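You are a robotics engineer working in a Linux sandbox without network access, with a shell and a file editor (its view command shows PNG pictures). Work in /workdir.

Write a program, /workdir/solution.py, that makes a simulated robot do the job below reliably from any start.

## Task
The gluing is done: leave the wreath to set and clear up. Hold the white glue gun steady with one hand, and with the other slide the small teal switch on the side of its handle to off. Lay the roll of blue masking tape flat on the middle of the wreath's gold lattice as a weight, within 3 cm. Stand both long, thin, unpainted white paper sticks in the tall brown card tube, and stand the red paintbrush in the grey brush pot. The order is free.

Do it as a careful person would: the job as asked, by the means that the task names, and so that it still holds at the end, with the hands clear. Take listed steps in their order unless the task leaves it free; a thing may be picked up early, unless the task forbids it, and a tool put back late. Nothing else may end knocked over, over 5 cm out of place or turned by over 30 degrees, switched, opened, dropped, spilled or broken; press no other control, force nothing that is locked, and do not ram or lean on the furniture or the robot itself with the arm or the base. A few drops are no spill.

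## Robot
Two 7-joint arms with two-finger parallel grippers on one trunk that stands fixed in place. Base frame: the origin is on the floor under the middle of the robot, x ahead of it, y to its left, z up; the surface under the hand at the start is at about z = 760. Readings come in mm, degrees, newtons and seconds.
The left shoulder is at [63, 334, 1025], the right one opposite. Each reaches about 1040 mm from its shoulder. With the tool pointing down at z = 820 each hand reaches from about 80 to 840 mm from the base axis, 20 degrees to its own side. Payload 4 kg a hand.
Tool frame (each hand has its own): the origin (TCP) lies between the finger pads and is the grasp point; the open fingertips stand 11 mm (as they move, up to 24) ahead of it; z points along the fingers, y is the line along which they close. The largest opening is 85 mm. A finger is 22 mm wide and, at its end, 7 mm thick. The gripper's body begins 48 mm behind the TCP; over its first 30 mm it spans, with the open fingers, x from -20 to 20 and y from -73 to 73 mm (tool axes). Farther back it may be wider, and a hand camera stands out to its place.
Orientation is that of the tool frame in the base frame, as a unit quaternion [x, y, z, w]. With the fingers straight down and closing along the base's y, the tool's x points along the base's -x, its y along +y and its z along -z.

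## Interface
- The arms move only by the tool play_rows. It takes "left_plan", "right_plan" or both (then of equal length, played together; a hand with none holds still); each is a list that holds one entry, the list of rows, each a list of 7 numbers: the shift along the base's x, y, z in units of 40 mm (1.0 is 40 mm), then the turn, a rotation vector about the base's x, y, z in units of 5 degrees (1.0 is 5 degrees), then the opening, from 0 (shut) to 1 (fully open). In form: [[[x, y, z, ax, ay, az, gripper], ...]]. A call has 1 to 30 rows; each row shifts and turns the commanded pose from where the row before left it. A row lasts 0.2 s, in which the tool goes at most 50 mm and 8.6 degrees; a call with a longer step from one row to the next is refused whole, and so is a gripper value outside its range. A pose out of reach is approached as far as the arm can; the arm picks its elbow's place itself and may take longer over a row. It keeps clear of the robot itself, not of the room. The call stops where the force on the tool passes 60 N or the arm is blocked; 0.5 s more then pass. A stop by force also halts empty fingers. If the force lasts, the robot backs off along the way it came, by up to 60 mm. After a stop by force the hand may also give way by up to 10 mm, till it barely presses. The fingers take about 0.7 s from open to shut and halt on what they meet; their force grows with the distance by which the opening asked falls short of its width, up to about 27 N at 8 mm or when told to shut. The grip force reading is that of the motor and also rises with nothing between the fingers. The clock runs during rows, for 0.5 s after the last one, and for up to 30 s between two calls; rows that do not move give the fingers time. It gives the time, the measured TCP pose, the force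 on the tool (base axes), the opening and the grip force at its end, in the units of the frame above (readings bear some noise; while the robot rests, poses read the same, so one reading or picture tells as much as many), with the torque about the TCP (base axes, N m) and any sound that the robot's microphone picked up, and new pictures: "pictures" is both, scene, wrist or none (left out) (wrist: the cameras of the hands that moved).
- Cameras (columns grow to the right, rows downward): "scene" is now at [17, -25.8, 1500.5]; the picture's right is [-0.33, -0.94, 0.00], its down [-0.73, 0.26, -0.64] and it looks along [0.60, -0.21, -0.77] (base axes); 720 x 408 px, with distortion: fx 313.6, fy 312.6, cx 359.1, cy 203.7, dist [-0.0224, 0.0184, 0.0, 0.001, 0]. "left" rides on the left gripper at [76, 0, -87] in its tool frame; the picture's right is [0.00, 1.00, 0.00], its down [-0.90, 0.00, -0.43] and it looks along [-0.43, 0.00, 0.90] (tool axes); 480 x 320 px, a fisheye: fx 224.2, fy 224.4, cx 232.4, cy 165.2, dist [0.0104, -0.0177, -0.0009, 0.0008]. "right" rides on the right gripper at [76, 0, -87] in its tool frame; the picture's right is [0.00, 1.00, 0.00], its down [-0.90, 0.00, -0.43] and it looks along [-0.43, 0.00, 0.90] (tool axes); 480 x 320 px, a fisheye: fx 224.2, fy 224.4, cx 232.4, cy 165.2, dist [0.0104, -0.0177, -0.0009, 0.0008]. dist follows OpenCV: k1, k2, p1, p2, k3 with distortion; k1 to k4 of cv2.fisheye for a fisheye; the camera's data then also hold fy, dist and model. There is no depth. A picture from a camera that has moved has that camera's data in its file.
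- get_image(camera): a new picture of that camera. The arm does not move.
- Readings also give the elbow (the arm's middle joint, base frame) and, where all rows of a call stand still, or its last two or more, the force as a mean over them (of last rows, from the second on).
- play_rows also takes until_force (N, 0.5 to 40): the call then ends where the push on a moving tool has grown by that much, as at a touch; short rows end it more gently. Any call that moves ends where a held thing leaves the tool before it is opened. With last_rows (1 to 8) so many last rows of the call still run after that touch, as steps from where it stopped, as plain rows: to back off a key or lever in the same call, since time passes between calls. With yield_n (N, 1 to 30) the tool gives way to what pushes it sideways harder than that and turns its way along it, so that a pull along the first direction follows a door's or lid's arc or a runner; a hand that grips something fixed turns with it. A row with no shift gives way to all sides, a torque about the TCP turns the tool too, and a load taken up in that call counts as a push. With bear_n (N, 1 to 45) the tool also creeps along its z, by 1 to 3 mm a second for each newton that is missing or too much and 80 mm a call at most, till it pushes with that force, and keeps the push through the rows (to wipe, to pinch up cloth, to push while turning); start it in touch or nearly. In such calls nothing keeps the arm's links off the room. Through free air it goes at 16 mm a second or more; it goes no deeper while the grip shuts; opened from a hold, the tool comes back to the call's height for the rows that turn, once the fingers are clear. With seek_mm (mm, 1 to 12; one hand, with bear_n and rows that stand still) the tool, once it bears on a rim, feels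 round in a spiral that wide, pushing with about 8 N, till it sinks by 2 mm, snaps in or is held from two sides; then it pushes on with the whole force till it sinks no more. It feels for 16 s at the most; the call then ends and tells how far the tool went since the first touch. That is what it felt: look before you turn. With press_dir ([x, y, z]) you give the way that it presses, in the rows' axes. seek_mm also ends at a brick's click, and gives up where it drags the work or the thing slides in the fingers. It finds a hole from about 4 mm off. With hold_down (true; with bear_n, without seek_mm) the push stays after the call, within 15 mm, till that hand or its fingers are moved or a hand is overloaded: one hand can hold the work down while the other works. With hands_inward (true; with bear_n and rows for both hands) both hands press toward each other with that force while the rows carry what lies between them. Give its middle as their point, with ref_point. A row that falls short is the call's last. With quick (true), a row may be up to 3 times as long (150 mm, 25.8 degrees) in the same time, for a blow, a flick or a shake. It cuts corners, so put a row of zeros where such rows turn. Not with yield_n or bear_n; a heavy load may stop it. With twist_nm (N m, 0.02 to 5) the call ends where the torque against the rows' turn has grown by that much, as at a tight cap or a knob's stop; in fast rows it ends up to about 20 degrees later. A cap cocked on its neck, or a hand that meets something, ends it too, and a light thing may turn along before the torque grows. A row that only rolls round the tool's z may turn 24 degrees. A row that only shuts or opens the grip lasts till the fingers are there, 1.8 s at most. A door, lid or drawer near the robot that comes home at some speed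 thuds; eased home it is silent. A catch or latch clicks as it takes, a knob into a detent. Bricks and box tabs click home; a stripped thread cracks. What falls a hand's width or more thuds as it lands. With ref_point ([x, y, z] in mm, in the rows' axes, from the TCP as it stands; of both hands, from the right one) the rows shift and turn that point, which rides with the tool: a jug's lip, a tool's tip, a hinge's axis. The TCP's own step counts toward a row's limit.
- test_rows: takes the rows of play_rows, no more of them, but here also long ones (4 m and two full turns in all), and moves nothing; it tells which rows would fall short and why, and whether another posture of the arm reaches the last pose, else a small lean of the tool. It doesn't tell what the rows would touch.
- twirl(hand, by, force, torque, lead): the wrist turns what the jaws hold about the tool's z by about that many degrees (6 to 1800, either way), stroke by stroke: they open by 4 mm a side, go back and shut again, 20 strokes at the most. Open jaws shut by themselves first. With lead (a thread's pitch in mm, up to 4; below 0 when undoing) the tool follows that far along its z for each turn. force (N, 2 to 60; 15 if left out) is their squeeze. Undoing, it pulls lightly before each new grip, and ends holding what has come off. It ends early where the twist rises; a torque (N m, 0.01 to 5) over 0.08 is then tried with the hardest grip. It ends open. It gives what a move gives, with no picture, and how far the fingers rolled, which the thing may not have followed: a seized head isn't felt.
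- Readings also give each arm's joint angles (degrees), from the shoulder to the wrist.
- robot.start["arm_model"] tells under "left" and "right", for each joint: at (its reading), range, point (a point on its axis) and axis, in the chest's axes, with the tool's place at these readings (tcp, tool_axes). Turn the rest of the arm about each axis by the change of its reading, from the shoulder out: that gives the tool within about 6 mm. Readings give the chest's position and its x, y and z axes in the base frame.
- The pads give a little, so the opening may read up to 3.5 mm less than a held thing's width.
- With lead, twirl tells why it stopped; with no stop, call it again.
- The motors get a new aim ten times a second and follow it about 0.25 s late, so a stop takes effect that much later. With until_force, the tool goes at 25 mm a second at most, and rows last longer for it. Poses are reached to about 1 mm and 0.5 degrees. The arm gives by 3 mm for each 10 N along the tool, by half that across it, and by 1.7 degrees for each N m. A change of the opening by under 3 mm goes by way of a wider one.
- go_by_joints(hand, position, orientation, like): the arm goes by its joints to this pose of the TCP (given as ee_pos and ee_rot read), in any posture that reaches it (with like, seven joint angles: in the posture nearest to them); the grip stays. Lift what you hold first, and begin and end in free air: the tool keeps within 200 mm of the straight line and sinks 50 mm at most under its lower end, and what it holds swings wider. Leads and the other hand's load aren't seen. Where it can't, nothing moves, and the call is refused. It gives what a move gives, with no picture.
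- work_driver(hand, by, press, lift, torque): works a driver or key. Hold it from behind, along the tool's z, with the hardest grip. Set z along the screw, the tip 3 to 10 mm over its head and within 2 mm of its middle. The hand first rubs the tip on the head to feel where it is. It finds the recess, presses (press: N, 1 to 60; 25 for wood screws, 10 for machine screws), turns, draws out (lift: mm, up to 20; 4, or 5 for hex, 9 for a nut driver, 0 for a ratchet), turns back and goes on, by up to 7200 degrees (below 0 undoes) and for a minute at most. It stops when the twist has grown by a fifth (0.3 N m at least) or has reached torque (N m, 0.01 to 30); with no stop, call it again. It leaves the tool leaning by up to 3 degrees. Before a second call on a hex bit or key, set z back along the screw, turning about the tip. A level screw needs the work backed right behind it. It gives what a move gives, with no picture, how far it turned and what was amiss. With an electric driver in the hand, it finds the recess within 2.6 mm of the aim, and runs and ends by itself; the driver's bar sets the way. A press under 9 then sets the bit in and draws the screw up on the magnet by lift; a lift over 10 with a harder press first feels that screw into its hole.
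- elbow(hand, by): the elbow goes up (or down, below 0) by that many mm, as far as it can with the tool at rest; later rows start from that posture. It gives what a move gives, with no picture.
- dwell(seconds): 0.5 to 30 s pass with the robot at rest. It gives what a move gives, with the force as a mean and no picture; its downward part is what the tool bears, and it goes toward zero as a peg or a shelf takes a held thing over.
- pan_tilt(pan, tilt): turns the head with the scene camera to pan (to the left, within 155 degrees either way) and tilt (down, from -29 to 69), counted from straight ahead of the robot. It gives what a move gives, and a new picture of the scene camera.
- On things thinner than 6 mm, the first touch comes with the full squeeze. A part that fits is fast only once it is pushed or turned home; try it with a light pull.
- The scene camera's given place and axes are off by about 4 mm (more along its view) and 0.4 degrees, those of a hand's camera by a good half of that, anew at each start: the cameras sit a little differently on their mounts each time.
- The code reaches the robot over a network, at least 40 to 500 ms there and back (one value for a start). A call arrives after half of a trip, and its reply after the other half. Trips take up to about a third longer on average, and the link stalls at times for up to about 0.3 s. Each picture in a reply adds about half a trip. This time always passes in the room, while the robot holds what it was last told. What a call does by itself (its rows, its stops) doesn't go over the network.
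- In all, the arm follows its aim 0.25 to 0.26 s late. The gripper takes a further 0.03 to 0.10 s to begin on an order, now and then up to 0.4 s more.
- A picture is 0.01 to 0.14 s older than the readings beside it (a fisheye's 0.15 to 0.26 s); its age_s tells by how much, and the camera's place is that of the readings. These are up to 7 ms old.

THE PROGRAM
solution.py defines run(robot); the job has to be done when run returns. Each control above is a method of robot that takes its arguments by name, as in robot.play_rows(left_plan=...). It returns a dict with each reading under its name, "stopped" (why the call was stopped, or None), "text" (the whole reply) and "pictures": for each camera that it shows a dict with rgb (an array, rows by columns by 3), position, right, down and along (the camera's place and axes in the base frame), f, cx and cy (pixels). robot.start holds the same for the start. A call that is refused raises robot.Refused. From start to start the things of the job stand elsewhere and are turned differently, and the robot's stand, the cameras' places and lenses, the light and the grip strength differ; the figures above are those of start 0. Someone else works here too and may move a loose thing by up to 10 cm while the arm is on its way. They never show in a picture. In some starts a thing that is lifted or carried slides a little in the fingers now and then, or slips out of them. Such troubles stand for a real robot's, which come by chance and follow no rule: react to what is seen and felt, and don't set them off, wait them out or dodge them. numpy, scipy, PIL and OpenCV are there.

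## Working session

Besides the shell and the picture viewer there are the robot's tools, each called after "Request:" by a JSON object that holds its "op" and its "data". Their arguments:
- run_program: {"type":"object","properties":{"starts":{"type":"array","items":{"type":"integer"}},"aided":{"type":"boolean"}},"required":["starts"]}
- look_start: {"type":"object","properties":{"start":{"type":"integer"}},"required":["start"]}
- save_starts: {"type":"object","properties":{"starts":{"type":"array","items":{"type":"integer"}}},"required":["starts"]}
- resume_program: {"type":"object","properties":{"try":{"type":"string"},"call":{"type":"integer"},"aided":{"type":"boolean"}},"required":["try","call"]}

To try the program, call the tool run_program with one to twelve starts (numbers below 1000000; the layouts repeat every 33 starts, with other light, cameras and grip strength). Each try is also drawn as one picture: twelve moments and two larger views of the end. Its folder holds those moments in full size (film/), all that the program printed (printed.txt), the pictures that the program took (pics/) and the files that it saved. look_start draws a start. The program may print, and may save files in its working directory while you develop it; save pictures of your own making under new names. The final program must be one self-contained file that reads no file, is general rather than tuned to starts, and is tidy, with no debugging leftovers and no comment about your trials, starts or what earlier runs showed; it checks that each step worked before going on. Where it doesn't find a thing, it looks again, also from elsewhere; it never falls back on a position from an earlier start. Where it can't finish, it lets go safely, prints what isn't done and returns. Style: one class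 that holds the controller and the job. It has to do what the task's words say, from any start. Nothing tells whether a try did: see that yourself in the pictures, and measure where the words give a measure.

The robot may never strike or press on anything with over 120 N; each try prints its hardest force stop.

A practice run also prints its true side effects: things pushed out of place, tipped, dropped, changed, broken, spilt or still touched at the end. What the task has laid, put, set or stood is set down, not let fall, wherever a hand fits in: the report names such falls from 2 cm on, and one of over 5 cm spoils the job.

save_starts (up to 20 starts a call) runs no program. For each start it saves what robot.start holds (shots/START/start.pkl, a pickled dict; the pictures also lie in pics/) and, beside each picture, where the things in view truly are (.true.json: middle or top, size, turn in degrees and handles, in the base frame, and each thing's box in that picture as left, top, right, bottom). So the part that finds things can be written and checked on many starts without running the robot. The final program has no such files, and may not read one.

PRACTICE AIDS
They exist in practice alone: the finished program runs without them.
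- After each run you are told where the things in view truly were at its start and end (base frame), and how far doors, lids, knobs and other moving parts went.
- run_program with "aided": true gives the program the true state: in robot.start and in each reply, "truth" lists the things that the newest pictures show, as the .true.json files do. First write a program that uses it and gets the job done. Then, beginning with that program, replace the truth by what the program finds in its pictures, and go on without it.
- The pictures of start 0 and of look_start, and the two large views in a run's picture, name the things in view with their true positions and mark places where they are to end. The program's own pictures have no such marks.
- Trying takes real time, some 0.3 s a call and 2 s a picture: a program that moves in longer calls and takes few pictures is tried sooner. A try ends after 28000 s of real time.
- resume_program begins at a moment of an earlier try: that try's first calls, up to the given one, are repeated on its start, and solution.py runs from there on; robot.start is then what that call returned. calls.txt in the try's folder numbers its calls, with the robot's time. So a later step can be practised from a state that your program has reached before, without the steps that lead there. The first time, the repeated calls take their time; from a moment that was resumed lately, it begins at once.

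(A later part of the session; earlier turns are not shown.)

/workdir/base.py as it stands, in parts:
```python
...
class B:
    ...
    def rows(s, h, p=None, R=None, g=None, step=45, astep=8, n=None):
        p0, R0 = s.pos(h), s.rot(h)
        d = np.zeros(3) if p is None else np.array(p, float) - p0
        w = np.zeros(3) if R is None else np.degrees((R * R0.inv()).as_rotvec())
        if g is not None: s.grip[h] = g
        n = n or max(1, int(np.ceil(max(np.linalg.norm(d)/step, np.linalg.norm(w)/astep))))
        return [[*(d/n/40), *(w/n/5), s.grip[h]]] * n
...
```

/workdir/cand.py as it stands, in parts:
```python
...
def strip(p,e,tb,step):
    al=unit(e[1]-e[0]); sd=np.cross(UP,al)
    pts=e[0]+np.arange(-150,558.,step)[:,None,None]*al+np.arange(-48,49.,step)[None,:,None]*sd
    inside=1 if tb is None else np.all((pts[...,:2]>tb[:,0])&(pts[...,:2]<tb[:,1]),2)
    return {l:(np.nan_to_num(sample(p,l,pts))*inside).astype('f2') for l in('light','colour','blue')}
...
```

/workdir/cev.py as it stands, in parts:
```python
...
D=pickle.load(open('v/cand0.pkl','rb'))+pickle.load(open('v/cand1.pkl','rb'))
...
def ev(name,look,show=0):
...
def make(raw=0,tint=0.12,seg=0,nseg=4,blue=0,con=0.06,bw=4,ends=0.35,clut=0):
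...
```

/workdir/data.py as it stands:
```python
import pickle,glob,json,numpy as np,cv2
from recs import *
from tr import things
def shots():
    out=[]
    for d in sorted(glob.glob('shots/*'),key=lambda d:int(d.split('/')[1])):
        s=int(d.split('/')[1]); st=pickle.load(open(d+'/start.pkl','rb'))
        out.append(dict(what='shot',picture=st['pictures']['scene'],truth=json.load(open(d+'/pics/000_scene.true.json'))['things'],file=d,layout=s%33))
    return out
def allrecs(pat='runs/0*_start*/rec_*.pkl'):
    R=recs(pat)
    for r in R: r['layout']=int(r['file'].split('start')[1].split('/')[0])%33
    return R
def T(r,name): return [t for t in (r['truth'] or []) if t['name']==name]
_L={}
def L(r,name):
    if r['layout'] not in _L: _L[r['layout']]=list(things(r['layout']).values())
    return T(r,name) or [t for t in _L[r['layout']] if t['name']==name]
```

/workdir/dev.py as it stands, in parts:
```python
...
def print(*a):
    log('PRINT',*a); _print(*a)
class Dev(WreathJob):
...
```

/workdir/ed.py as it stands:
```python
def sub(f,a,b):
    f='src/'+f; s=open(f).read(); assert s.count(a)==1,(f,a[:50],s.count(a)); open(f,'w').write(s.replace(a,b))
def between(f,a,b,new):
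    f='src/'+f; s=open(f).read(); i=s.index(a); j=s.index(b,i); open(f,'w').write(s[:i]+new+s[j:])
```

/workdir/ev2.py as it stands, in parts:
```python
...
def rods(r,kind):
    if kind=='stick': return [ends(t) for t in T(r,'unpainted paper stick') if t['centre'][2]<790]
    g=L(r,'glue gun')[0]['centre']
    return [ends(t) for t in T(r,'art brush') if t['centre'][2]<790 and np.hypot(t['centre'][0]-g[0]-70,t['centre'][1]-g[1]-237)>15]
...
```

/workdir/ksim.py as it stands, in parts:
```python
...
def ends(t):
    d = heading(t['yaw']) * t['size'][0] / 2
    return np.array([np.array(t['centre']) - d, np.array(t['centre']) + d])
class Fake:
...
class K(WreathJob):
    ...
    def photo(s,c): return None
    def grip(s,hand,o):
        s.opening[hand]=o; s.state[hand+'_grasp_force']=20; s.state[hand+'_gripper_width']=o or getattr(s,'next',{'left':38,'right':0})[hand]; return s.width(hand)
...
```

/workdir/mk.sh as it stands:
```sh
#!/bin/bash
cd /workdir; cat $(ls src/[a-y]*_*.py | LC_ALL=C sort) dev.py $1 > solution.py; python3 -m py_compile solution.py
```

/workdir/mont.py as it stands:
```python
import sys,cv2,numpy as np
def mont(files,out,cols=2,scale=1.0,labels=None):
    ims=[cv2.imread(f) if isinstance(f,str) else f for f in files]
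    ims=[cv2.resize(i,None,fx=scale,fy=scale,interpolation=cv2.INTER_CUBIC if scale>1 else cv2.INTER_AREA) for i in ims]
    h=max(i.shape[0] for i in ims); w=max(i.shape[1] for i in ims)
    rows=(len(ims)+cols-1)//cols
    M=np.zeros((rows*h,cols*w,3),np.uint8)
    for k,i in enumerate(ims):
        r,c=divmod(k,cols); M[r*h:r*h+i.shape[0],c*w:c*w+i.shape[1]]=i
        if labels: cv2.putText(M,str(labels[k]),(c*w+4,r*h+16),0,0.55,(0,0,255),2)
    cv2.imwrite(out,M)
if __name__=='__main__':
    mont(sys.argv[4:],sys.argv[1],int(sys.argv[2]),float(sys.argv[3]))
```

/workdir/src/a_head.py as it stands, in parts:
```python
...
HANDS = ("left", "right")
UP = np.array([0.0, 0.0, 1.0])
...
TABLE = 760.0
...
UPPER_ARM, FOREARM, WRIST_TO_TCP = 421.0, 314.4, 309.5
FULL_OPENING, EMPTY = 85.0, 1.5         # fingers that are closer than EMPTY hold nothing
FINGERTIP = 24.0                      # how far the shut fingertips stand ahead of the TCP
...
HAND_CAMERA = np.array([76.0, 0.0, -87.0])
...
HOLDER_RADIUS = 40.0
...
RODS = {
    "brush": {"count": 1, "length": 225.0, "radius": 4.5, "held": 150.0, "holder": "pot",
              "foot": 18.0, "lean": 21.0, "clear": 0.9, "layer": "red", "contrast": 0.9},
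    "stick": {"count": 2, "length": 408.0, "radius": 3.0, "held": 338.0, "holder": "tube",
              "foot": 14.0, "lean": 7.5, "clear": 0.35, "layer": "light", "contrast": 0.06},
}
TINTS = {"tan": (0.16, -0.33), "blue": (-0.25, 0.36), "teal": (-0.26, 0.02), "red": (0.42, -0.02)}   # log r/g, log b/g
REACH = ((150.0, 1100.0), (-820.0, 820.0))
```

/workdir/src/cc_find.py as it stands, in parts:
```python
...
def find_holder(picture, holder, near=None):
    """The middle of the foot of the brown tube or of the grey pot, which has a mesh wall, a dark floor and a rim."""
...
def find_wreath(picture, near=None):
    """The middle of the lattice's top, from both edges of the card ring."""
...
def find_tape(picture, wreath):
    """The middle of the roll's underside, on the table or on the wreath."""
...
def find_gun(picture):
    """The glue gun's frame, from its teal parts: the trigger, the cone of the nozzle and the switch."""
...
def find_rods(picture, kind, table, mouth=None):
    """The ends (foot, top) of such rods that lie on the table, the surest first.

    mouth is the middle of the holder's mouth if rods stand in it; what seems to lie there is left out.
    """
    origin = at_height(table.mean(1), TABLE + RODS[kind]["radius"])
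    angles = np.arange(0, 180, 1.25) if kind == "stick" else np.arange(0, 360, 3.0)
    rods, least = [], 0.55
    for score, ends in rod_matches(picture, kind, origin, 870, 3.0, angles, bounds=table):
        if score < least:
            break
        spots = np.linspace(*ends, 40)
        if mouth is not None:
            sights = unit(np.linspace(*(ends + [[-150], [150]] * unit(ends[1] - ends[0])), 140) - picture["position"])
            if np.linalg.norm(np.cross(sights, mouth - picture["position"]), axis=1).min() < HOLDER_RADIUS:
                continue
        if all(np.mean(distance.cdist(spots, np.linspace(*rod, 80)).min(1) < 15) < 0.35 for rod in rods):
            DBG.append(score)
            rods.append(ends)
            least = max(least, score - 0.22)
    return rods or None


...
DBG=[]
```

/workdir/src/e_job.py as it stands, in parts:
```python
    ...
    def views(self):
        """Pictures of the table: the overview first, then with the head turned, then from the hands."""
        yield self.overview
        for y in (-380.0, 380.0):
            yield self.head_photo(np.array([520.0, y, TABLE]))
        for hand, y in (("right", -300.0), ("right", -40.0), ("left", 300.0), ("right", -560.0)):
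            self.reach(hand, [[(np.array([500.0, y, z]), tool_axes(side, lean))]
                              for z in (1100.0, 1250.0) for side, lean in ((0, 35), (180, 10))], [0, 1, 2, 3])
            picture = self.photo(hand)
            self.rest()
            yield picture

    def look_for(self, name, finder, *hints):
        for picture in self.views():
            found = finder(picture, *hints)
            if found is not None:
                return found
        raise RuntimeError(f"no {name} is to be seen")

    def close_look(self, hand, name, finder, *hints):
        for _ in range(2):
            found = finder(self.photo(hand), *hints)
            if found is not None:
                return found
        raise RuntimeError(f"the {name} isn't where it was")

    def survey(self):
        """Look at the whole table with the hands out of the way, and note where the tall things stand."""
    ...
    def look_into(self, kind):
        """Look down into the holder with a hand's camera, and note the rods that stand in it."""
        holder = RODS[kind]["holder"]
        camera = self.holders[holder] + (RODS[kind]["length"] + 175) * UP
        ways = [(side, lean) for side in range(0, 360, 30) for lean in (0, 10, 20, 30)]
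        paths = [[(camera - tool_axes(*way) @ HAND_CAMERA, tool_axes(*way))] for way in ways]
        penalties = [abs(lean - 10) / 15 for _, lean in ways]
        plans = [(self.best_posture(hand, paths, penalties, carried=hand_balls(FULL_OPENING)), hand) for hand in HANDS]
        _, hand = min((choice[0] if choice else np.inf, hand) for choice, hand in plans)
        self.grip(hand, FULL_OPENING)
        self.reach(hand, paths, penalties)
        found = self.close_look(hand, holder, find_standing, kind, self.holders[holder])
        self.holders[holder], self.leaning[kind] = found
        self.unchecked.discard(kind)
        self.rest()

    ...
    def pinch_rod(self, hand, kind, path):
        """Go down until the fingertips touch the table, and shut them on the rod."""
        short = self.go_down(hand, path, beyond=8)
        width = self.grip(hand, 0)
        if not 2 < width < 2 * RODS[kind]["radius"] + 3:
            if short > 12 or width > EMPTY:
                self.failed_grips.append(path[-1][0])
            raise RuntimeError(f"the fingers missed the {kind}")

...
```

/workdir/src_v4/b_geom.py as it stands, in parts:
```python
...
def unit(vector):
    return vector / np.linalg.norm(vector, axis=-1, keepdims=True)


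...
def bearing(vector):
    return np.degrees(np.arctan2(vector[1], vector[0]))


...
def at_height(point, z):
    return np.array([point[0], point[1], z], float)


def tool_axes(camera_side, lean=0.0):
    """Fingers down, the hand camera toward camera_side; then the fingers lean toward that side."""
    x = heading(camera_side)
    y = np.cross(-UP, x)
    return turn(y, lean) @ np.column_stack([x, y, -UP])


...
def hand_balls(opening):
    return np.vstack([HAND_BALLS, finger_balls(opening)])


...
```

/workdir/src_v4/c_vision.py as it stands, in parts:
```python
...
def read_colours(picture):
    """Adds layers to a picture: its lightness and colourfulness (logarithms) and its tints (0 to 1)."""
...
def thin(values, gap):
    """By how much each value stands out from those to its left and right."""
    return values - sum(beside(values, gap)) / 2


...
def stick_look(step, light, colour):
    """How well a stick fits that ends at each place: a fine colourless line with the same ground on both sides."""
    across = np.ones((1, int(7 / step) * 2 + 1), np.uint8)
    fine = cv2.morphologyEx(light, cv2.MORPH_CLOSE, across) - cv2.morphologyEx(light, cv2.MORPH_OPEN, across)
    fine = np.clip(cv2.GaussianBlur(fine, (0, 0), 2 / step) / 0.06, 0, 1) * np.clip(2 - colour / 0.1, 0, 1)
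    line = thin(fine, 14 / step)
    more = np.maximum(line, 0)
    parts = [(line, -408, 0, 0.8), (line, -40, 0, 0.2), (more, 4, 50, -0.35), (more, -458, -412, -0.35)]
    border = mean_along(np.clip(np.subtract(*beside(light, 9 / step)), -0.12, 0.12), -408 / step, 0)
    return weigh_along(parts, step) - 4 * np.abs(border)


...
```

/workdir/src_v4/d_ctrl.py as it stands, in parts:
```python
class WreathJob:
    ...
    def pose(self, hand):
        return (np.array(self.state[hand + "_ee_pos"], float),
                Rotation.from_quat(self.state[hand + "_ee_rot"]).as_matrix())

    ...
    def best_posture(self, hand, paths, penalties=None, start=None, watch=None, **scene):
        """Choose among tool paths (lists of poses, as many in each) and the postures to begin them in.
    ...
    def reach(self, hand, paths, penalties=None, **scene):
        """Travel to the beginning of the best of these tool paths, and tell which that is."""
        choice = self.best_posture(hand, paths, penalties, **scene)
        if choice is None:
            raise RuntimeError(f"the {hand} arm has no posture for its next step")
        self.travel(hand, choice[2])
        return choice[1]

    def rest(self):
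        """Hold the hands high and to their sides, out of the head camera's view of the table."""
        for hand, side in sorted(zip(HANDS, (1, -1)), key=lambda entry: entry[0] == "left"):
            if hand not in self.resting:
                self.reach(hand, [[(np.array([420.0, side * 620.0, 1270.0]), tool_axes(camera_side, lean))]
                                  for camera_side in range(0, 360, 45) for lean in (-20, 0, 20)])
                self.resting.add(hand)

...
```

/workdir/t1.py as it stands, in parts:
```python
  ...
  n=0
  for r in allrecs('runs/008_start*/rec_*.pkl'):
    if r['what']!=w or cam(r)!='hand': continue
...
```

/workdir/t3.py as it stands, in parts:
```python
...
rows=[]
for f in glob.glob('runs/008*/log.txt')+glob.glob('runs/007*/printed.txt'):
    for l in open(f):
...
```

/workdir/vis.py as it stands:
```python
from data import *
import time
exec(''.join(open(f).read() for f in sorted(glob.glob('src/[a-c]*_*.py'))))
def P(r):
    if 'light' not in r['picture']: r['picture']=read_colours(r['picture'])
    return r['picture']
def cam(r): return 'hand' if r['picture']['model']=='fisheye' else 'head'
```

View /workdir/v/show.png

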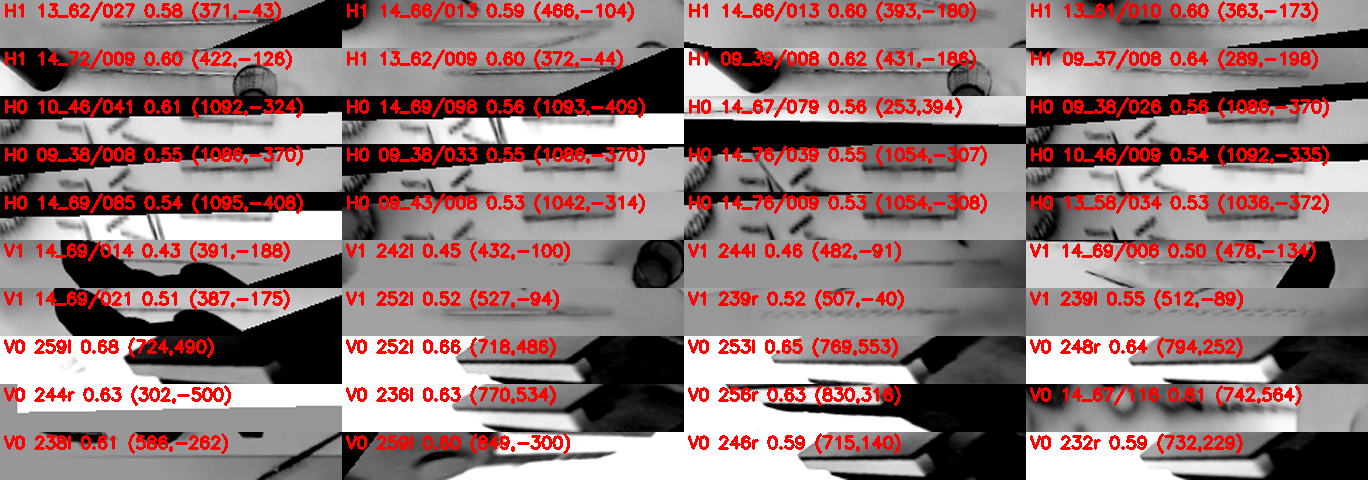

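```bash
cd /workdir; python3 - <<'E'
import cev
from cev import *
D[:]=[d for d in D if d['lab'] or (d['kind']=='H' and np.linalg.norm(np.linspace(*d['e'],9)[:,:2],axis=1).min()<900 and d['e'][:,0].max()>310) or (d['kind']=='V' and '14_' in d['file']) or d['file'] in('238l','244r','230l')]
ev('raw',make(raw=0.1,tint=0)); ev('tint.1',make(tint=0.1),0); ev('tint.08',make(tint=0.08),0); ev('both',make(raw=0.1),5); ev('seg',make(tint=0.1,seg=0.3,nseg=3),5);ev('seg',make(tint=0.1,seg=0.2,nseg=3)); ev('seg2',make(tint=0.1,seg=0.3,nseg=2))
E
```

```text
raw            | H 151 T[58 60 62] m0.81 F[52 50 49] | Vn 133 T[43 46 55] m0.76 F[74 48 45] | Vf 8 T[50 60 70] m0.65 F[61 58 53]
tint.1         | H 151 T[58 60 61] m0.81 F[57 56 55] | Vn 133 T[43 46 55] m0.77 F[63 54 49] | Vf 8 T[50 60 70] m0.65 F[61 58 56]
tint.08        | H 151 T[58 60 61] m0.81 F[56 52 51] | Vn 133 T[43 46 55] m0.77 F[59 54 47] | Vf 8 T[50 60 70] m0.65 F[61 58 56]
H 1 [('13_62/027', 0.58, [449, -232, 293, 145]), ('14_66/013', 0.59, [466, -309, 466, 99]), ('14_66/013', 0.6, [354, -381, 433, 20]), ('13_61/010', 0.6, [390, -376, 337, 28]), ('14_72/009', 0.6, [436, -330, 409, 77])]
H 0 [('14_72/038', 0.52, [395, 225, 803, 225]), ('14_66/042', 0.5, [978, 448, 570, 466]), ('13_61/030', 0.49, [1005, 571, 597, 579]), ('09_38/033', 0.49, [390, 275, 798, 275]), ('14_72/031', 0.49, [392, 225, 800, 225])]
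Vn 1 [('14_69/014', 0.43, [457, -382, 326, 4]), ('242l', 0.45, [432, -305, 432, 103]), ('244l', 0.46, [487, -296, 478, 112]), ('14_69/021', 0.51, [457, -368, 317, 16]), ('252l', 0.52, [527, -299, 527, 109])]
Vn 0 [('244r', 0.64, [307, -705, 298, -297]), ('14_69/006', 0.49, [406, 235, 814, 235]), ('14_69/013', 0.48, [406, 235, 814, 235]), ('14_69/013', 0.47, [620, 203, 1018, 291]), ('14_69/020', 0.46, [627, 198, 1023, 295])]
Vf 1 [('14_69/006', 0.5, [478, -338, 478, 70]), ('14_69/020', 0.56, [484, -329, 484, 79]), ('14_69/013', 0.6, [484, -362, 484, 46]), ('14_67/022', 0.64, [466, -88, 361, 306]), ('14_67/025', 0.66, [484, -190, 388, 207])]
Vf 0 [('14_67/116', 0.61, [947, 560, 539, 569]), ('238l', 0.61, [586, -466, 586, -58]), ('238l', 0.58, [559, 335, 903, 555]), ('14_69/005', 0.57, [589, -1004, 589, -596]), ('230l', 0.56, [981, -406, 652, -165])]
both           | H 151 T[58 60 62] m0.81 F[52 49 48] | Vn 133 T[43 46 55] m0.76 F[64 48 44] | Vf 8 T[50 60 70] m0.65 F[61 58 53]
H 1 [('14_67/056', 0.45, [261, -227, 261, 181]), ('14_67/064', 0.5, [258, -203, 258, 205]), ('13_62/027', 0.53, [449, -232, 293, 145]), ('14_67/086', 0.53, [261, -215, 261, 193]), ('14_66/013', 0.54, [466, -309, 466, 99])]
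H 0 [('13_64/009', 0.51, [938, -220, 749, 142]), ('13_62/009', 0.49, [1013, -190, 825, 172]), ('08_1/007', 0.48, [538, -22, 896, 175]), ('14_72/038', 0.48, [819, -147, 655, 226]), ('09_39/008', 0.48, [950, -285, 754, 72])]
Vn 1 [('244l', 0.33, [487, -296, 478, 112]), ('14_69/014', 0.34, [457, -382, 326, 4]), ('242l', 0.36, [432, -305, 432, 103]), ('14_69/004', 0.43, [504, -493, 373, -106]), ('14_69/021', 0.44, [457, -368, 317, 16])]
Vn 0 [('244r', 0.52, [307, -705, 298, -297]), ('14_69/019', 0.49, [951, -246, 763, 116]), ('14_69/012', 0.45, [961, -251, 765, 107]), ('14_69/013', 0.45, [620, 203, 1018, 291]), ('14_69/012', 0.45, [941, -292, 753, 70])]
Vf 1 [('14_69/006', 0.44, [478, -338, 478, 70]), ('14_69/013', 0.49, [484, -362, 484, 46]), ('14_67/025', 0.49, [484, -190, 388, 207]), ('14_69/020', 0.5, [484, -329, 484, 79]), ('14_67/022', 0.61, [466, -88, 361, 306])]
Vf 0 [('238l', 0.51, [586, -466, 586, -58]), ('238l', 0.5, [559, 335, 903, 555]), ('14_69/020', 0.49, [933, -280, 736, 78]), ('14_69/018', 0.49, [954, -244, 766, 118]), ('14_69/013', 0.48, [1013, -238, 809, 115])]
seg            | H 151 T[45 53 54] m0.78 F[51 48 47] | Vn 133 T[33 36 47] m0.72 F[52 45 43] | Vf 8 T[44 49 70] m0.55 F[51 49 47]
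seg            | H 151 T[49 55 56] m0.79 F[52 50 49] | Vn 133 T[37 39 49] m0.74 F[54 48 45] | Vf 8 T[46 52 70] m0.58 F[53 52 49]
seg2           | H 151 T[52 57 58] m0.80 F[53 52 50] | Vn 133 T[36 42 51] m0.75 F[57 50 45] | Vf 8 T[46 54 70] m0.61 F[56 53 50]
```

```bash
cd /workdir; cat > /tmp/e1.py <<'E'
from ed import *
between('c_vision.py','    across = np.ones((1, int(7 / step)','    line = thin(fine, 14 / step)','''    across, along = np.ones((1, int(7 / step) * 2 + 1), np.uint8), np.ones((int(60 / step) + 1, 1), np.uint8)
    colour = np.maximum(colour, cv2.morphologyEx(cv2.dilate(colour, across), cv2.MORPH_OPEN, along))
    fine = cv2.morphologyEx(light, cv2.MORPH_CLOSE, across) - cv2.morphologyEx(light, cv2.MORPH_OPEN, across)
    fine = np.clip(cv2.GaussianBlur(fine, (0, 0), 2 / step) / 0.06, 0, 1) * np.clip(2 - colour / 0.1, 0, 1)
''')
sub('a_head.py','"clear": 0.35','"clear": 0.38')
between('cc_find.py','''        spots = np.linspace(*ends, 40)
''','''            DBG.append(score)
            rods.append''','''        spots = np.linspace(*ends, 40)
        if np.linalg.norm(spots[:, :2], axis=1).min() > ARMS_LENGTH or mouth is not None and meets_mouth(ends):
            continue
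        if all(np.mean(distance.cdist(spots, np.linspace(*rod, 80)).min(1) < 15) < 0.35 for rod in rods):
''')
sub('cc_find.py','''    origin = at_height(table.mean(1), TABLE + RODS[kind]["radius"])
''','''    def meets_mouth(ends):
        sights = unit(np.linspace(*(ends + [[-150], [150]] * unit(ends[1] - ends[0])), 140) - picture["position"])
        return np.linalg.norm(np.cross(sights, mouth - picture["position"]), axis=1).min() < HOLDER_RADIUS + 10

    origin = at_height(table.mean(1), TABLE + RODS[kind]["radius"])
''')
sub('cc_find.py','such rods that lie on the table, the surest first','such rods that lie on the table within reach, the surest first')
sub('a_head.py','''REACH = ((150.0, 1100.0), (-820.0, 820.0))''','''REACH = ((150.0, 1100.0), (-820.0, 820.0))            # the bounds of x and y within which things are looked for''')
sub('a_head.py','''FULL_OPENING, EMPTY''','''ARMS_LENGTH = 900.0                                   # nothing is picked up farther from the robot's middle
FULL_OPENING, EMPTY''')
between('e_job.py','''        for hand, y in (("right", -300.0)''','''    def look_for''','''        for ahead, y, lean in ((190, -280, 7), (190, 250, 7), (340, -330, 30), (340, 250, 30)):
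            picture = self.photo(self.hold_camera(np.array([self.table[0, 0] + ahead, y, TABLE + 460]), (0, 180), lean))
            self.rest()
            yield read_colours({**picture, "rgb": picture["rgb"][:int(picture["cy"]) + 22]})    # without the fingers

    def hold_camera(self, place, sides, best_lean):
        """Bring the camera of an open hand to this place, looking down; tells which hand."""
        ways = [(side, lean) for side in sides for lean in (-10, 0, 10, 20, 30)]
        paths = [[(place - tool_axes(*way) @ HAND_CAMERA, tool_axes(*way))] for way in ways]
        penalties = [abs(lean - best_lean) / 12 for _, lean in ways]
        plans = [(self.best_posture(hand, paths, penalties, carried=hand_balls(FULL_OPENING)), hand) for hand in HANDS]
        _, hand = min((choice[0] if choice else np.inf, hand) for choice, hand in plans)
        self.grip(hand, FULL_OPENING)
        self.reach(hand, paths, penalties)
        return hand

''')
between('e_job.py','''        camera = self.holders[holder] + (RODS''','''        found = self.close_look(hand, holder, find_standing''','''        hand = self.hold_camera(self.holders[holder] + (RODS[kind]["length"] + 175) * UP, range(0, 360, 30), 10)
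''')
sub('e_job.py','2 * RODS[kind]["radius"] + 3:','2 * RODS[kind]["radius"] + 1.8:')
E
python3 /tmp/e1.py; grep -n "def views" -A32 src/e_job.py
cat > t9.py <<'E'
# which hand views can be taken
import sys; sys.argv=['',99,1]
exec(open('ksim.py').read())
for n in range(0,33,2):
    F=Fake(n); J=K(F); J.log=[]; J.survey(); o=[]
    for ahead, y, lean in ((190, -280, 7), (190, 250, 7), (340, -330, 30), (340, 250, 30)):
        try:
            h=J.hold_camera(np.array([J.table[0, 0] + ahead, y, TABLE + 460]), (0, 180), lean); A=J.pose(h)[1]
            o.append('%s s%d fwd%d'%(h[0],abs(bearing(A[:,0])),round(np.degrees(np.arcsin(A[0,2]))))); J.rest()
        except RuntimeError as e: o.append(str(e))
    print(n,J.table[0,0],o)
E
python3 t9.py
```

```text
4:    def views(self):
5-        """Pictures of the table: the overview first, then with the head turned, then from the hands."""
6-        yield self.overview
7-        for y in (-380.0, 380.0):
8-            yield self.head_photo(np.array([520.0, y, TABLE]))
9-        for ahead, y, lean in ((190, -280, 7), (190, 250, 7), (340, -330, 30), (340, 250, 30)):
10-            picture = self.photo(self.hold_camera(np.array([self.table[0, 0] + ahead, y, TABLE + 460]), (0, 180), lean))
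11-            self.rest()
12-            yield read_colours({**picture, "rgb": picture["rgb"][:int(picture["cy"]) + 22]})    # without the fingers
13-
14-    def hold_camera(self, place, sides, best_lean):
15-        """Bring the camera of an open hand to this place, looking down; tells which hand."""
16-        ways = [(side, lean) for side in sides for lean in (-10, 0, 10, 20, 30)]
17-        paths = [[(place - tool_axes(*way) @ HAND_CAMERA, tool_axes(*way))] for way in ways]
18-        penalties = [abs(lean - best_lean) / 12 for _, lean in ways]
19-        plans = [(self.best_posture(hand, paths, penalties, carried=hand_balls(FULL_OPENING)), hand) for hand in HANDS]
20-        _, hand = min((choice[0] if choice else np.inf, hand) for choice, hand in plans)
21-        self.grip(hand, FULL_OPENING)
22-        self.reach(hand, paths, penalties)
23-        return hand
24-
25-    def look_for(self, name, finder, *hints):
26-        for picture in self.views():
27-            found = finder(picture, *hints)
28-            if found is not None:
29-                return found
30-        raise RuntimeError(f"no {name} is to be seen")
31-
32-    def close_look(self, hand, name, finder, *hints):
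33-        for _ in range(2):
34-            found = finder(self.photo(hand), *hints)
35-            if found is not None:
36-                return found
0 298.0 ['r s0 fwd10', 'l s0 fwd10', 'r s0 fwd30', 'l s0 fwd30']
2 348.0 ['r s0 fwd10', 'l s0 fwd10', 'r s0 fwd30', 'l s0 fwd30']
4 248.0 ['r s0 fwd10', 'l s0 fwd10', 'r s0 fwd30', 'l s0 fwd30']
6 298.0 ['r s0 fwd10', 'l s0 fwd10', 'r s0 fwd30', 'l s0 fwd30']
8 298.0 ['r s0 fwd10', 'l s0 fwd10', 'r s0 fwd30', 'l s0 fwd30']
10 248.0 ['r s0 fwd10', 'l s0 fwd10', 'r s0 fwd30', 'l s0 fwd30']
12 298.0 ['r s0 fwd10', 'l s0 fwd10', 'r s0 fwd30', 'l s0 fwd30']
14 298.0 ['r s0 fwd10', 'l s0 fwd10', 'r s0 fwd30', 'l s0 fwd30']
16 298.0 ['r s0 fwd10', 'l s0 fwd10', 'r s0 fwd30', 'l s0 fwd30']
18 248.0 ['r s0 fwd10', 'l s0 fwd10', 'r s0 fwd30', 'l s0 fwd30']
20 348.0 ['r s0 fwd10', 'l s0 fwd10', 'r s0 fwd30', 'l s0 fwd30']
22 298.0 ['r s0 fwd10', 'l s0 fwd10', 'r s0 fwd30', 'l s0 fwd30']
24 298.0 ['r s0 fwd10', 'l s0 fwd10', 'r s0 fwd30', 'l s0 fwd30']
26 248.0 ['r s0 fwd10', 'l s0 fwd10', 'r s0 fwd30', 'l s0 fwd30']
28 298.0 ['r s0 fwd10', 'l s0 fwd10', 'r s0 fwd30', 'l s0 fwd30']
30 298.0 ['r s0 fwd10', 'l s0 fwd10', 'r s0 fwd30', 'l s0 fwd30']
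32 248.0 ['r s0 fwd10', 'l s0 fwd10', 'r s0 fwd30', 'l s0 fwd30']
```

```bash
cd /workdir; cat > exp4.py <<'E'

def run(robot):
    J = Dev(robot); J.verbose = False; J.survey()
    mid = find_wreath(J.overview)
    for p in J.views():
        find_holder(p, 'tube'); find_holder(p, 'pot'); find_wreath(p); find_tape(p, mid); find_gun(p)
        find_rods(p, 'brush', J.table); find_rods(p, 'stick', J.table)
E
./mk.sh exp4.py
```

```text
(no output)
```

Request:
{"op": "run_program", "data": {"starts": [77,78,79,80], "aided": true}}

```text
start 77: the program ran to its end; ended at 132 s after 43 calls; force stops 0; side effects: none; picture: runs/019_start77/film.png
truly, at the start (base frame, mm): glue gun middle [578.0, 236.0, 779.0], turned -89.0 degrees; masking tape middle [771.0, -406.0, 772.0], turned 111.0 degrees; lattice top [784.0, -38.0, 788.0], turned -90.0 degrees; unpainted paper stick middle [300.0, -194.0, 763.0], turned -104.0 degrees; tall card tube middle [391.0, -517.0, 870.0], turned -133.0 degrees; unpainted paper stick middle [430.0, -100.0, 763.0], turned -90.0 degrees; art brush middle [546.0, 24.0, 765.0], turned 110.0 degrees; brush pot middle [406.0, 185.0, 809.0], turned -130.0 degrees
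truly, at the end (base frame, mm): glue gun middle [578.0, 236.0, 779.0], turned -89.0 degrees; masking tape middle [771.0, -406.0, 772.0], turned 111.0 degrees; lattice top [784.0, -38.0, 788.0], turned -90.0 degrees; unpainted paper stick middle [300.0, -194.0, 763.0], turned -104.0 degrees; tall card tube middle [391.0, -517.0, 870.0], turned -133.0 degrees; unpainted paper stick middle [430.0, -100.0, 763.0], turned -90.0 degrees; art brush middle [546.0, 24.0, 765.0], turned 110.0 degrees; brush pot middle [406.0, 185.0, 809.0], turned -130.0 degrees
truly, parts that move: first fern leaf middle turns from -60 (shut) to 60 (open) degrees: 0 at the start, 0 to 0 on the way, 0 at the end; first fern leaf tip turns from -60 (shut) to 60 (open) degrees: -0 at the start, -0 to -0 on the way, -0 at the end; second fern leaf tip turns from -60 (shut) to 60 (open) degrees: -0 at the start, -0 to -0 on the way, -0 at the end; second fern leaf middle turns from -60 (shut) to 60 (open) degrees: -0 at the start, -0 to -0 on the way, -0 at the end; glue gun trigger turns from 0 (shut) to 20 (open) degrees: -0 at the start, -0 to -0 on the way, -0 at the end; fitted glue stick slides from 0 (shut) to 88 (open) mm: 22 at the start, 22 to 22 on the way, 22 at the end; wire stand turns from 0 (shut) to 115 (open) degrees: 0 at the start, 0 to 0 on the way, 0 at the end; fourth tuft of red petals turns from -35 (shut) to 65 (open) degrees: 0 at the start, 0 to 0 on the way, 0 at the end

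start 78: the program ran to its end; ended at 111 s after 37 calls; force stops 0; side effects: none; picture: runs/019_start78/film.png
truly, at the start (base frame, mm): glue gun middle [628.0, 286.0, 779.0], turned -89.0 degrees; masking tape middle [762.0, -281.0, 772.0], turned -175.0 degrees; lattice top [834.0, 12.0, 788.0], turned -90.0 degrees; unpainted paper stick middle [399.0, -243.0, 763.0], turned 86.0 degrees; tall card tube middle [514.0, -501.0, 870.0], turned -36.0 degrees; unpainted paper stick middle [558.0, -96.0, 763.0], turned -113.0 degrees; art brush middle [451.0, -96.0, 765.0], turned 92.0 degrees; brush pot middle [343.0, 309.0, 809.0], turned -70.0 degrees
truly, at the end (base frame, mm): glue gun middle [628.0, 286.0, 779.0], turned -89.0 degrees; masking tape middle [762.0, -281.0, 772.0], turned -175.0 degrees; lattice top [834.0, 12.0, 788.0], turned -90.0 degrees; unpainted paper stick middle [399.0, -243.0, 763.0], turned 86.0 degrees; tall card tube middle [514.0, -501.0, 870.0], turned -36.0 degrees; unpainted paper stick middle [558.0, -96.0, 763.0], turned -113.0 degrees; art brush middle [451.0, -96.0, 765.0], turned 92.0 degrees; brush pot middle [343.0, 309.0, 809.0], turned -70.0 degrees
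truly, parts that move: first fern leaf tip turns from -60 (shut) to 60 (open) degrees: -0 at the start, -0 to -0 on the way, -0 at the end; first fern leaf middle turns from -60 (shut) to 60 (open) degrees: 0 at the start, 0 to 0 on the way, 0 at the end; second fern leaf tip turns from -60 (shut) to 60 (open) degrees: -0 at the start, -0 to -0 on the way, -0 at the end; glue gun trigger turns from 0 (shut) to 20 (open) degrees: -0 at the start, -0 to -0 on the way, -0 at the end; fitted glue stick slides from 0 (shut) to 88 (open) mm: 22 at the start, 22 to 22 on the way, 22 at the end; wire stand turns from 0 (shut) to 115 (open) degrees: 0 at the start, 0 to 0 on the way, 0 at the end; second fern leaf middle turns from -60 (shut) to 60 (open) degrees: -0 at the start, -0 to -0 on the way, -0 at the end; fourth tuft of red petals turns from -35 (shut) to 65 (open) degrees: 0 at the start, 0 to 0 on the way, 0 at the end

start 79: the program ran to its end; ended at 122 s after 35 calls; force stops 0; side effects: none; picture: runs/019_start79/film.png
truly, at the start (base frame, mm): glue gun middle [628.0, 336.0, 779.0], turned -89.0 degrees; masking tape middle [730.0, -247.0, 772.0], turned 107.0 degrees; lattice top [834.0, 62.0, 788.0], turned -90.0 degrees; unpainted paper stick middle [392.0, 103.0, 763.0], turned 80.0 degrees; tall card tube middle [344.0, -358.0, 870.0], turned -30.0 degrees; unpainted paper stick middle [480.0, 0.0, 763.0], turned -90.0 degrees; art brush middle [576.0, 50.0, 765.0], turned 126.0 degrees; brush pot middle [426.0, 548.0, 809.0], turned 43.0 degrees
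truly, at the end (base frame, mm): glue gun middle [628.0, 336.0, 779.0], turned -89.0 degrees; masking tape middle [730.0, -247.0, 772.0], turned 107.0 degrees; lattice top [834.0, 62.0, 788.0], turned -90.0 degrees; unpainted paper stick middle [392.0, 103.0, 763.0], turned 80.0 degrees; tall card tube middle [344.0, -358.0, 870.0], turned -30.0 degrees; unpainted paper stick middle [480.0, 0.0, 763.0], turned -90.0 degrees; art brush middle [576.0, 50.0, 765.0], turned 126.0 degrees; brush pot middle [426.0, 548.0, 809.0], turned 43.0 degrees
truly, parts that move: first fern leaf middle turns from -60 (shut) to 60 (open) degrees: 0 at the start, 0 to 0 on the way, 0 at the end; first fern leaf tip turns from -60 (shut) to 60 (open) degrees: -0 at the start, -0 to -0 on the way, -0 at the end; third fern leaf middle turns from -60 (shut) to 60 (open) degrees: 0 at the start, 0 to 0 on the way, 0 at the end; second fern leaf tip turns from -60 (shut) to 60 (open) degrees: -0 at the start, -0 to -0 on the way, -0 at the end; second fern leaf middle turns from -60 (shut) to 60 (open) degrees: -0 at the start, -0 to -0 on the way, -0 at the end; glue gun switch slides from 0 (shut) to 7 (open) mm: 7 at the start, 7 to 7 on the way, 7 at the end; glue gun trigger turns from 0 (shut) to 20 (open) degrees: -0 at the start, -0 to -0 on the way, -0 at the end; wire stand turns from 0 (shut) to 115 (open) degrees: 0 at the start, 0 to 0 on the way, 0 at the end

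start 80: the program ran to its end; ended at 114 s after 39 calls; force stops 0; side effects: none; picture: runs/019_start80/film.png
truly, at the start (base frame, mm): glue gun middle [628.0, 236.0, 779.0], turned -89.0 degrees; masking tape middle [616.0, -330.0, 772.0], turned -127.0 degrees; lattice top [834.0, -38.0, 788.0], turned -90.0 degrees; unpainted paper stick middle [450.0, -91.0, 763.0], turned -92.0 degrees; tall card tube middle [393.0, -523.0, 870.0], turned 19.0 degrees; unpainted paper stick middle [351.0, -145.0, 763.0], turned 81.0 degrees; art brush middle [571.0, -9.0, 765.0], turned -111.0 degrees; brush pot middle [440.0, 263.0, 809.0], turned 130.0 degrees
truly, at the end (base frame, mm): glue gun middle [628.0, 236.0, 779.0], turned -89.0 degrees; masking tape middle [616.0, -330.0, 772.0], turned -127.0 degrees; lattice top [834.0, -38.0, 788.0], turned -90.0 degrees; unpainted paper stick middle [450.0, -91.0, 763.0], turned -92.0 degrees; tall card tube middle [393.0, -523.0, 870.0], turned 19.0 degrees; unpainted paper stick middle [351.0, -145.0, 763.0], turned 81.0 degrees; art brush middle [571.0, -9.0, 765.0], turned -111.0 degrees; brush pot middle [440.0, 263.0, 809.0], turned 130.0 degrees
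truly, parts that move: first fern leaf middle turns from -60 (shut) to 60 (open) degrees: 0 at the start, 0 to 0 on the way, 0 at the end; first fern leaf tip turns from -60 (shut) to 60 (open) degrees: -0 at the start, -0 to -0 on the way, -0 at the end; second fern leaf tip turns from -60 (shut) to 60 (open) degrees: -0 at the start, -0 to -0 on the way, -0 at the end; second fern leaf middle turns from -60 (shut) to 60 (open) degrees: -0 at the start, -0 to -0 on the way, -0 at the end; glue gun trigger turns from 0 (shut) to 20 (open) degrees: -0 at the start, -0 to -0 on the way, -0 at the end; wire stand turns from 0 (shut) to 115 (open) degrees: 0 at the start, 0 to 0 on the way, 0 at the end; fitted glue stick slides from 0 (shut) to 88 (open) mm: 22 at the start, 22 to 22 on the way, 22 at the end; fourth tuft of red petals turns from -35 (shut) to 65 (open) degrees: 0 at the start, 0 to 0 on the way, 0 at the end
```

```bash
cd /workdir; python3 - <<'E'
import glob,re
from vis import *
for d in sorted(glob.glob('runs/019_*')):
    print(d); rows={}
    for l in open(d+'/log.txt'):
        if l.startswith('  ?'):
            w=l.split(); v=l.split(w[3],1)[1].strip().replace('None q','-').replace(' q ','/')
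            rows.setdefault(w[1]+w[2][:2],[]).append(w[3][5:8]+':'+re.sub(r',7\d\d\]',']',v))
    for k,v in list(rows.items()): print('  ',k,' '.join(v[-7:]).replace('hol:','').replace('rod:',''))
from mont import mont
ims=[bgr(r) for d in ('runs/019_start77','runs/019_start79') for r in allrecs(d+'/rec_*.pkl') if cam(r)=='hand']
mont(ims,'v/show.png',2,1,['']*8)
E
```

```text
runs/019_start77
   1he tube [398,-509]/0.87 pot [410,190]/0.92 wre:[791,-30]/0.86 tap:[781,-398]/0.72 gun:[596,293] a4.9/0.55 brush [[590,-83],[520,131]]/0.96 stick [[258,-384],[355,13]] & [[440,-299],[431,109]]/0.84 0.83
   2he tube [402,-516]/0.81 pot [411,185]/0.89 wre:[793,-37]/0.90 tap:[785,-405]/0.70 gun:[597,286] a5.1/0.67 brush [[597,-85],[516,125]]/1.08 stick [[438,-306],[438,102]] & [[259,-390],[356,6]]/0.84 0.84
   3he tube - 0.23 pot [405,195]/0.90 wre:[786,-26]/0.87 tap:[774,-393]/0.82 gun:[591,297] a4.7/0.56 brush [[585,-78],[515,136]]/1.04 stick [[432,-297],[432,111]]/0.78
   4ha tube [393,-515]/0.87 pot [409,179]/0.85 wre:[790,-44]/0.33 tap:- 0.03 gun:[592,289] a1.1/0.40 brush [[581,-86],[511,128]]/0.93 stick [[432,-306],[432,102]] & [[253,-392],[350,5]]/0.82 0.76
   5ha tube - 0.30 pot [409,185]/0.81 wre:- 0.33 tap:- 0.07 gun:[594,284] a2.7/0.76 brush [[591,-87],[511,123]]/1.12 stick [[435,-309],[435,99]] & [[247,-398],[353,-4]]/0.76 0.58
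   6ha tube - 0.32 pot - 0.53 wre:[794,-46]/0.85 tap:[772,-404]/0.79 gun:- 0.34 brush - stick -
   7ha tube - 0.31 pot - 0.44 wre:[796,-33]/0.86 tap:[776,-412]/0.41 gun:[594,285] a1.3/0.53 brush - stick -
runs/019_start78
   1he tube [509,-493]/0.84 pot [335,309]/0.91 wre:[827,17]/0.81 tap:[757,-274]/0.78 gun:[633,340] a5.8/0.53 brush [[447,-214],[447,11]]/1.10 stick [[469,-275],[633,99]] & [[380,-458],[406,-51]]/0.84 0.73
   2he tube [512,-493]/0.80 pot - 0.50 wre:[829,18]/0.88 tap:[760,-273]/0.76 gun:[636,342] a5.1/0.64 brush [[447,-205],[447,20]]/1.10 stick [[470,-272],[634,101]] & [[381,-440],[407,-33]]/0.88 0.75
   3he tube - 0.27 pot [336,307]/0.90 wre:[824,16]/0.83 tap:[755,-276]/0.84 gun:[631,337] a4.7/0.51 brush [[444,-211],[444,14]]/1.14 stick [[468,-278],[632,96]]/0.88
   4ha tube [519,-499]/0.97 pot - 0.55 wre:- 0.32 tap:- 0.02 gun:[650,347] a0.7/0.40 brush [[456,-205],[456,20]]/1.18 stick [[392,-447],[419,-40]] & [[482,-274],[646,99]]/0.87 0.87
   5ha tube - 0.31 pot - 0.48 wre:- 0.27 tap:[764,-283]/0.59 gun:[643,336] a2.9/0.79 brush [[459,-215],[447,10]]/1.11 stick [[476,-281],[640,92]] & [[383,-449],[418,-43]]/0.84 0.69
   6ha tube - 0.29 pot - 0.54 wre:[849,9]/0.98 tap:[769,-278]/0.83 gun:[648,352] a2.0/0.40 brush - stick -
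   7ha tube - 0.31 pot - 0.49 wre:[844,19]/0.87 tap:[763,-281]/0.77 gun:[642,337] a2.2/0.63 brush - stick -
runs/019_start79
   1he tube [340,-360]/0.94 pot [421,545]/0.83 wre:[828,57]/0.89 tap:[726,-250]/0.80 gun:[637,382] a3.8/0.59 brush [[636,-53],[514,136]]/1.05 stick [[348,-99],[427,301]] & [[475,-207],[475,201]]/0.89 0.87
   2he tube [339,-356]/0.87 pot - 0.43 wre:[827,57]/0.94 tap:[726,-247]/0.80 gun:[637,384] a4.0/0.68 brush [[643,-46],[511,136]]/1.13 stick [[468,-202],[477,206]] & [[352,-117],[414,286]]/0.82 0.77
   3he tube - 0.25 pot [422,542]/0.84 wre:[829,56]/0.90 tap:[727,-251]/0.85 gun:[637,381] a4.7/0.56 brush [[636,-53],[514,136]]/1.11 stick [[354,-101],[425,301]] & [[475,-207],[475,201]]/0.86 0.82
   4ha tube - 0.36 pot - 0.31 wre:[843,54]/0.37 tap:- 0.25 gun:[644,391] a0.9/0.36 brush [[648,-42],[516,140]]/1.00 stick [[488,-203],[479,205]] & [[354,-97],[434,303]]/0.89 0.86
   5ha tube - 0.41 pot [427,544]/0.92 wre:- 0.24 tap:[734,-256]/0.75 gun:[642,382] a3.1/0.78 brush [[646,-51],[514,131]]/1.09 stick [[481,-207],[481,201]] & [[356,-104],[427,297]]/0.80 0.78
   6ha tube - 0.31 pot - 0.52 wre:[844,53]/0.88 tap:[731,-244]/0.83 gun:- 0.32 brush - stick -
   7ha tube - 0.32 pot - 0.50 wre:[843,62]/0.91 tap:[730,-256]/0.67 gun:[640,383] a2.7/0.63 brush - stick -
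runs/019_start80
   1he tube [393,-528]/0.88 pot [435,259]/0.90 wre:[831,-41]/0.83 tap:[616,-334]/0.70 gun:[635,282] a5.1/0.46 brush [[610,100],[530,-110]]/0.98 stick [[318,-350],[380,53]] & [[437,-295],[454,113]]/0.79 0.76
   2he tube [390,-525]/0.79 pot [432,261]/0.88 wre:[827,-41]/0.86 tap:[613,-332]/0.69 gun:[635,283] a4.9/0.57 brush [[608,101],[527,-109]]/1.08 stick [[439,-297],[448,111]] & [[315,-347],[377,56]]/0.88 0.79
   3he tube - 0.22 pot [438,259]/0.86 wre:[834,-41]/0.87 tap:[618,-336]/0.80 gun:[640,283] a4.4/0.48 brush [[613,98],[533,-112]]/1.10 stick [[318,-350],[380,53]] & [[445,-301],[454,107]]/0.88 0.87
   4ha tube [395,-528]/0.63 pot [443,260]/0.71 wre:- 0.30 tap:[620,-331]/0.74 gun:[641,293] a2.7/0.37 brush [[615,104],[535,-106]]/0.92 stick [[451,-295],[460,113]] & [[329,-347],[382,57]]/0.79 0.76
   5ha tube - 0.30 pot [442,264]/0.77 wre:- 0.31 tap:[618,-329]/0.34 gun:[643,284] a2.7/0.79 brush [[615,104],[535,-106]]/1.09 stick [[446,-292],[464,115]] & [[325,-345],[387,58]]/0.77 0.71
   6ha tube - 0.30 pot - 0.41 wre:[844,-46]/0.91 tap:- 0.31 gun:- 0.31 brush - stick -
   7ha tube - 0.33 pot - 0.51 wre:[846,-29]/0.74 tap:- 0.17 gun:[643,284] a2.0/0.63 brush - stick -
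```

View /workdir/v/show.png

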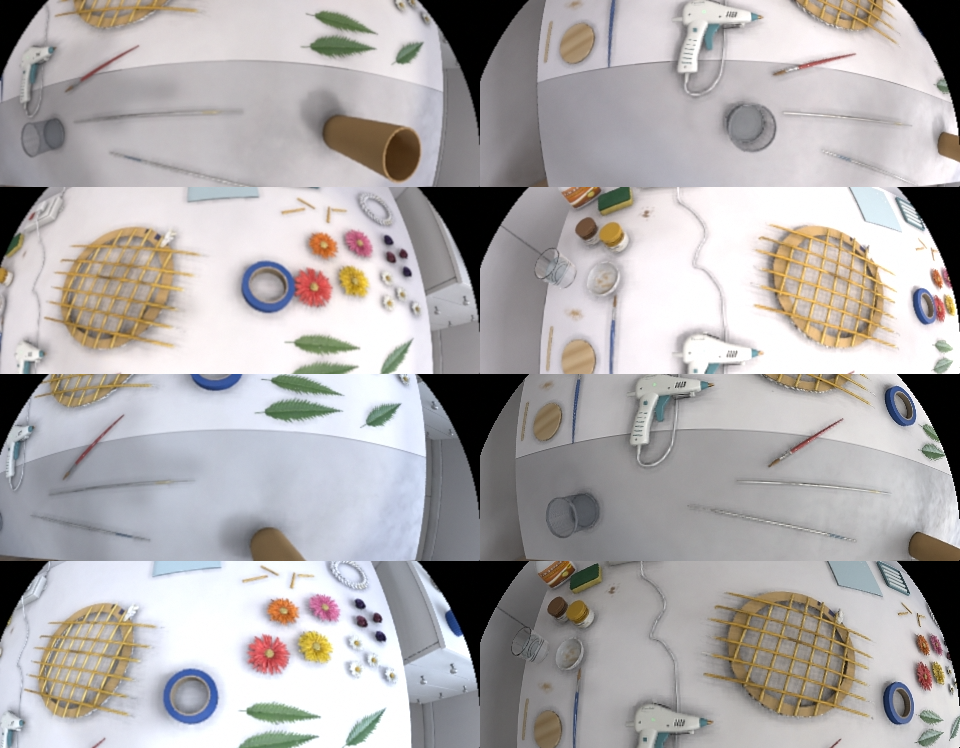

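```bash
cd /workdir; python3 - <<'E'
from ed import *
between('e_job.py','''        for ahead, y, lean in ((190''','''            self.rest()
            yield read''','''        for ahead, y, lean in ((150, -300, 7), (150, 250, 7), (310, -330, 30), (310, 250, 30)):
            hand = self.hold_camera(np.array([self.table[0, 0] + ahead, y, TABLE + 460]), (0, 180), lean)
            picture = self.photo(hand)
''')
E
./mk.sh
```

```text
(no output)
```

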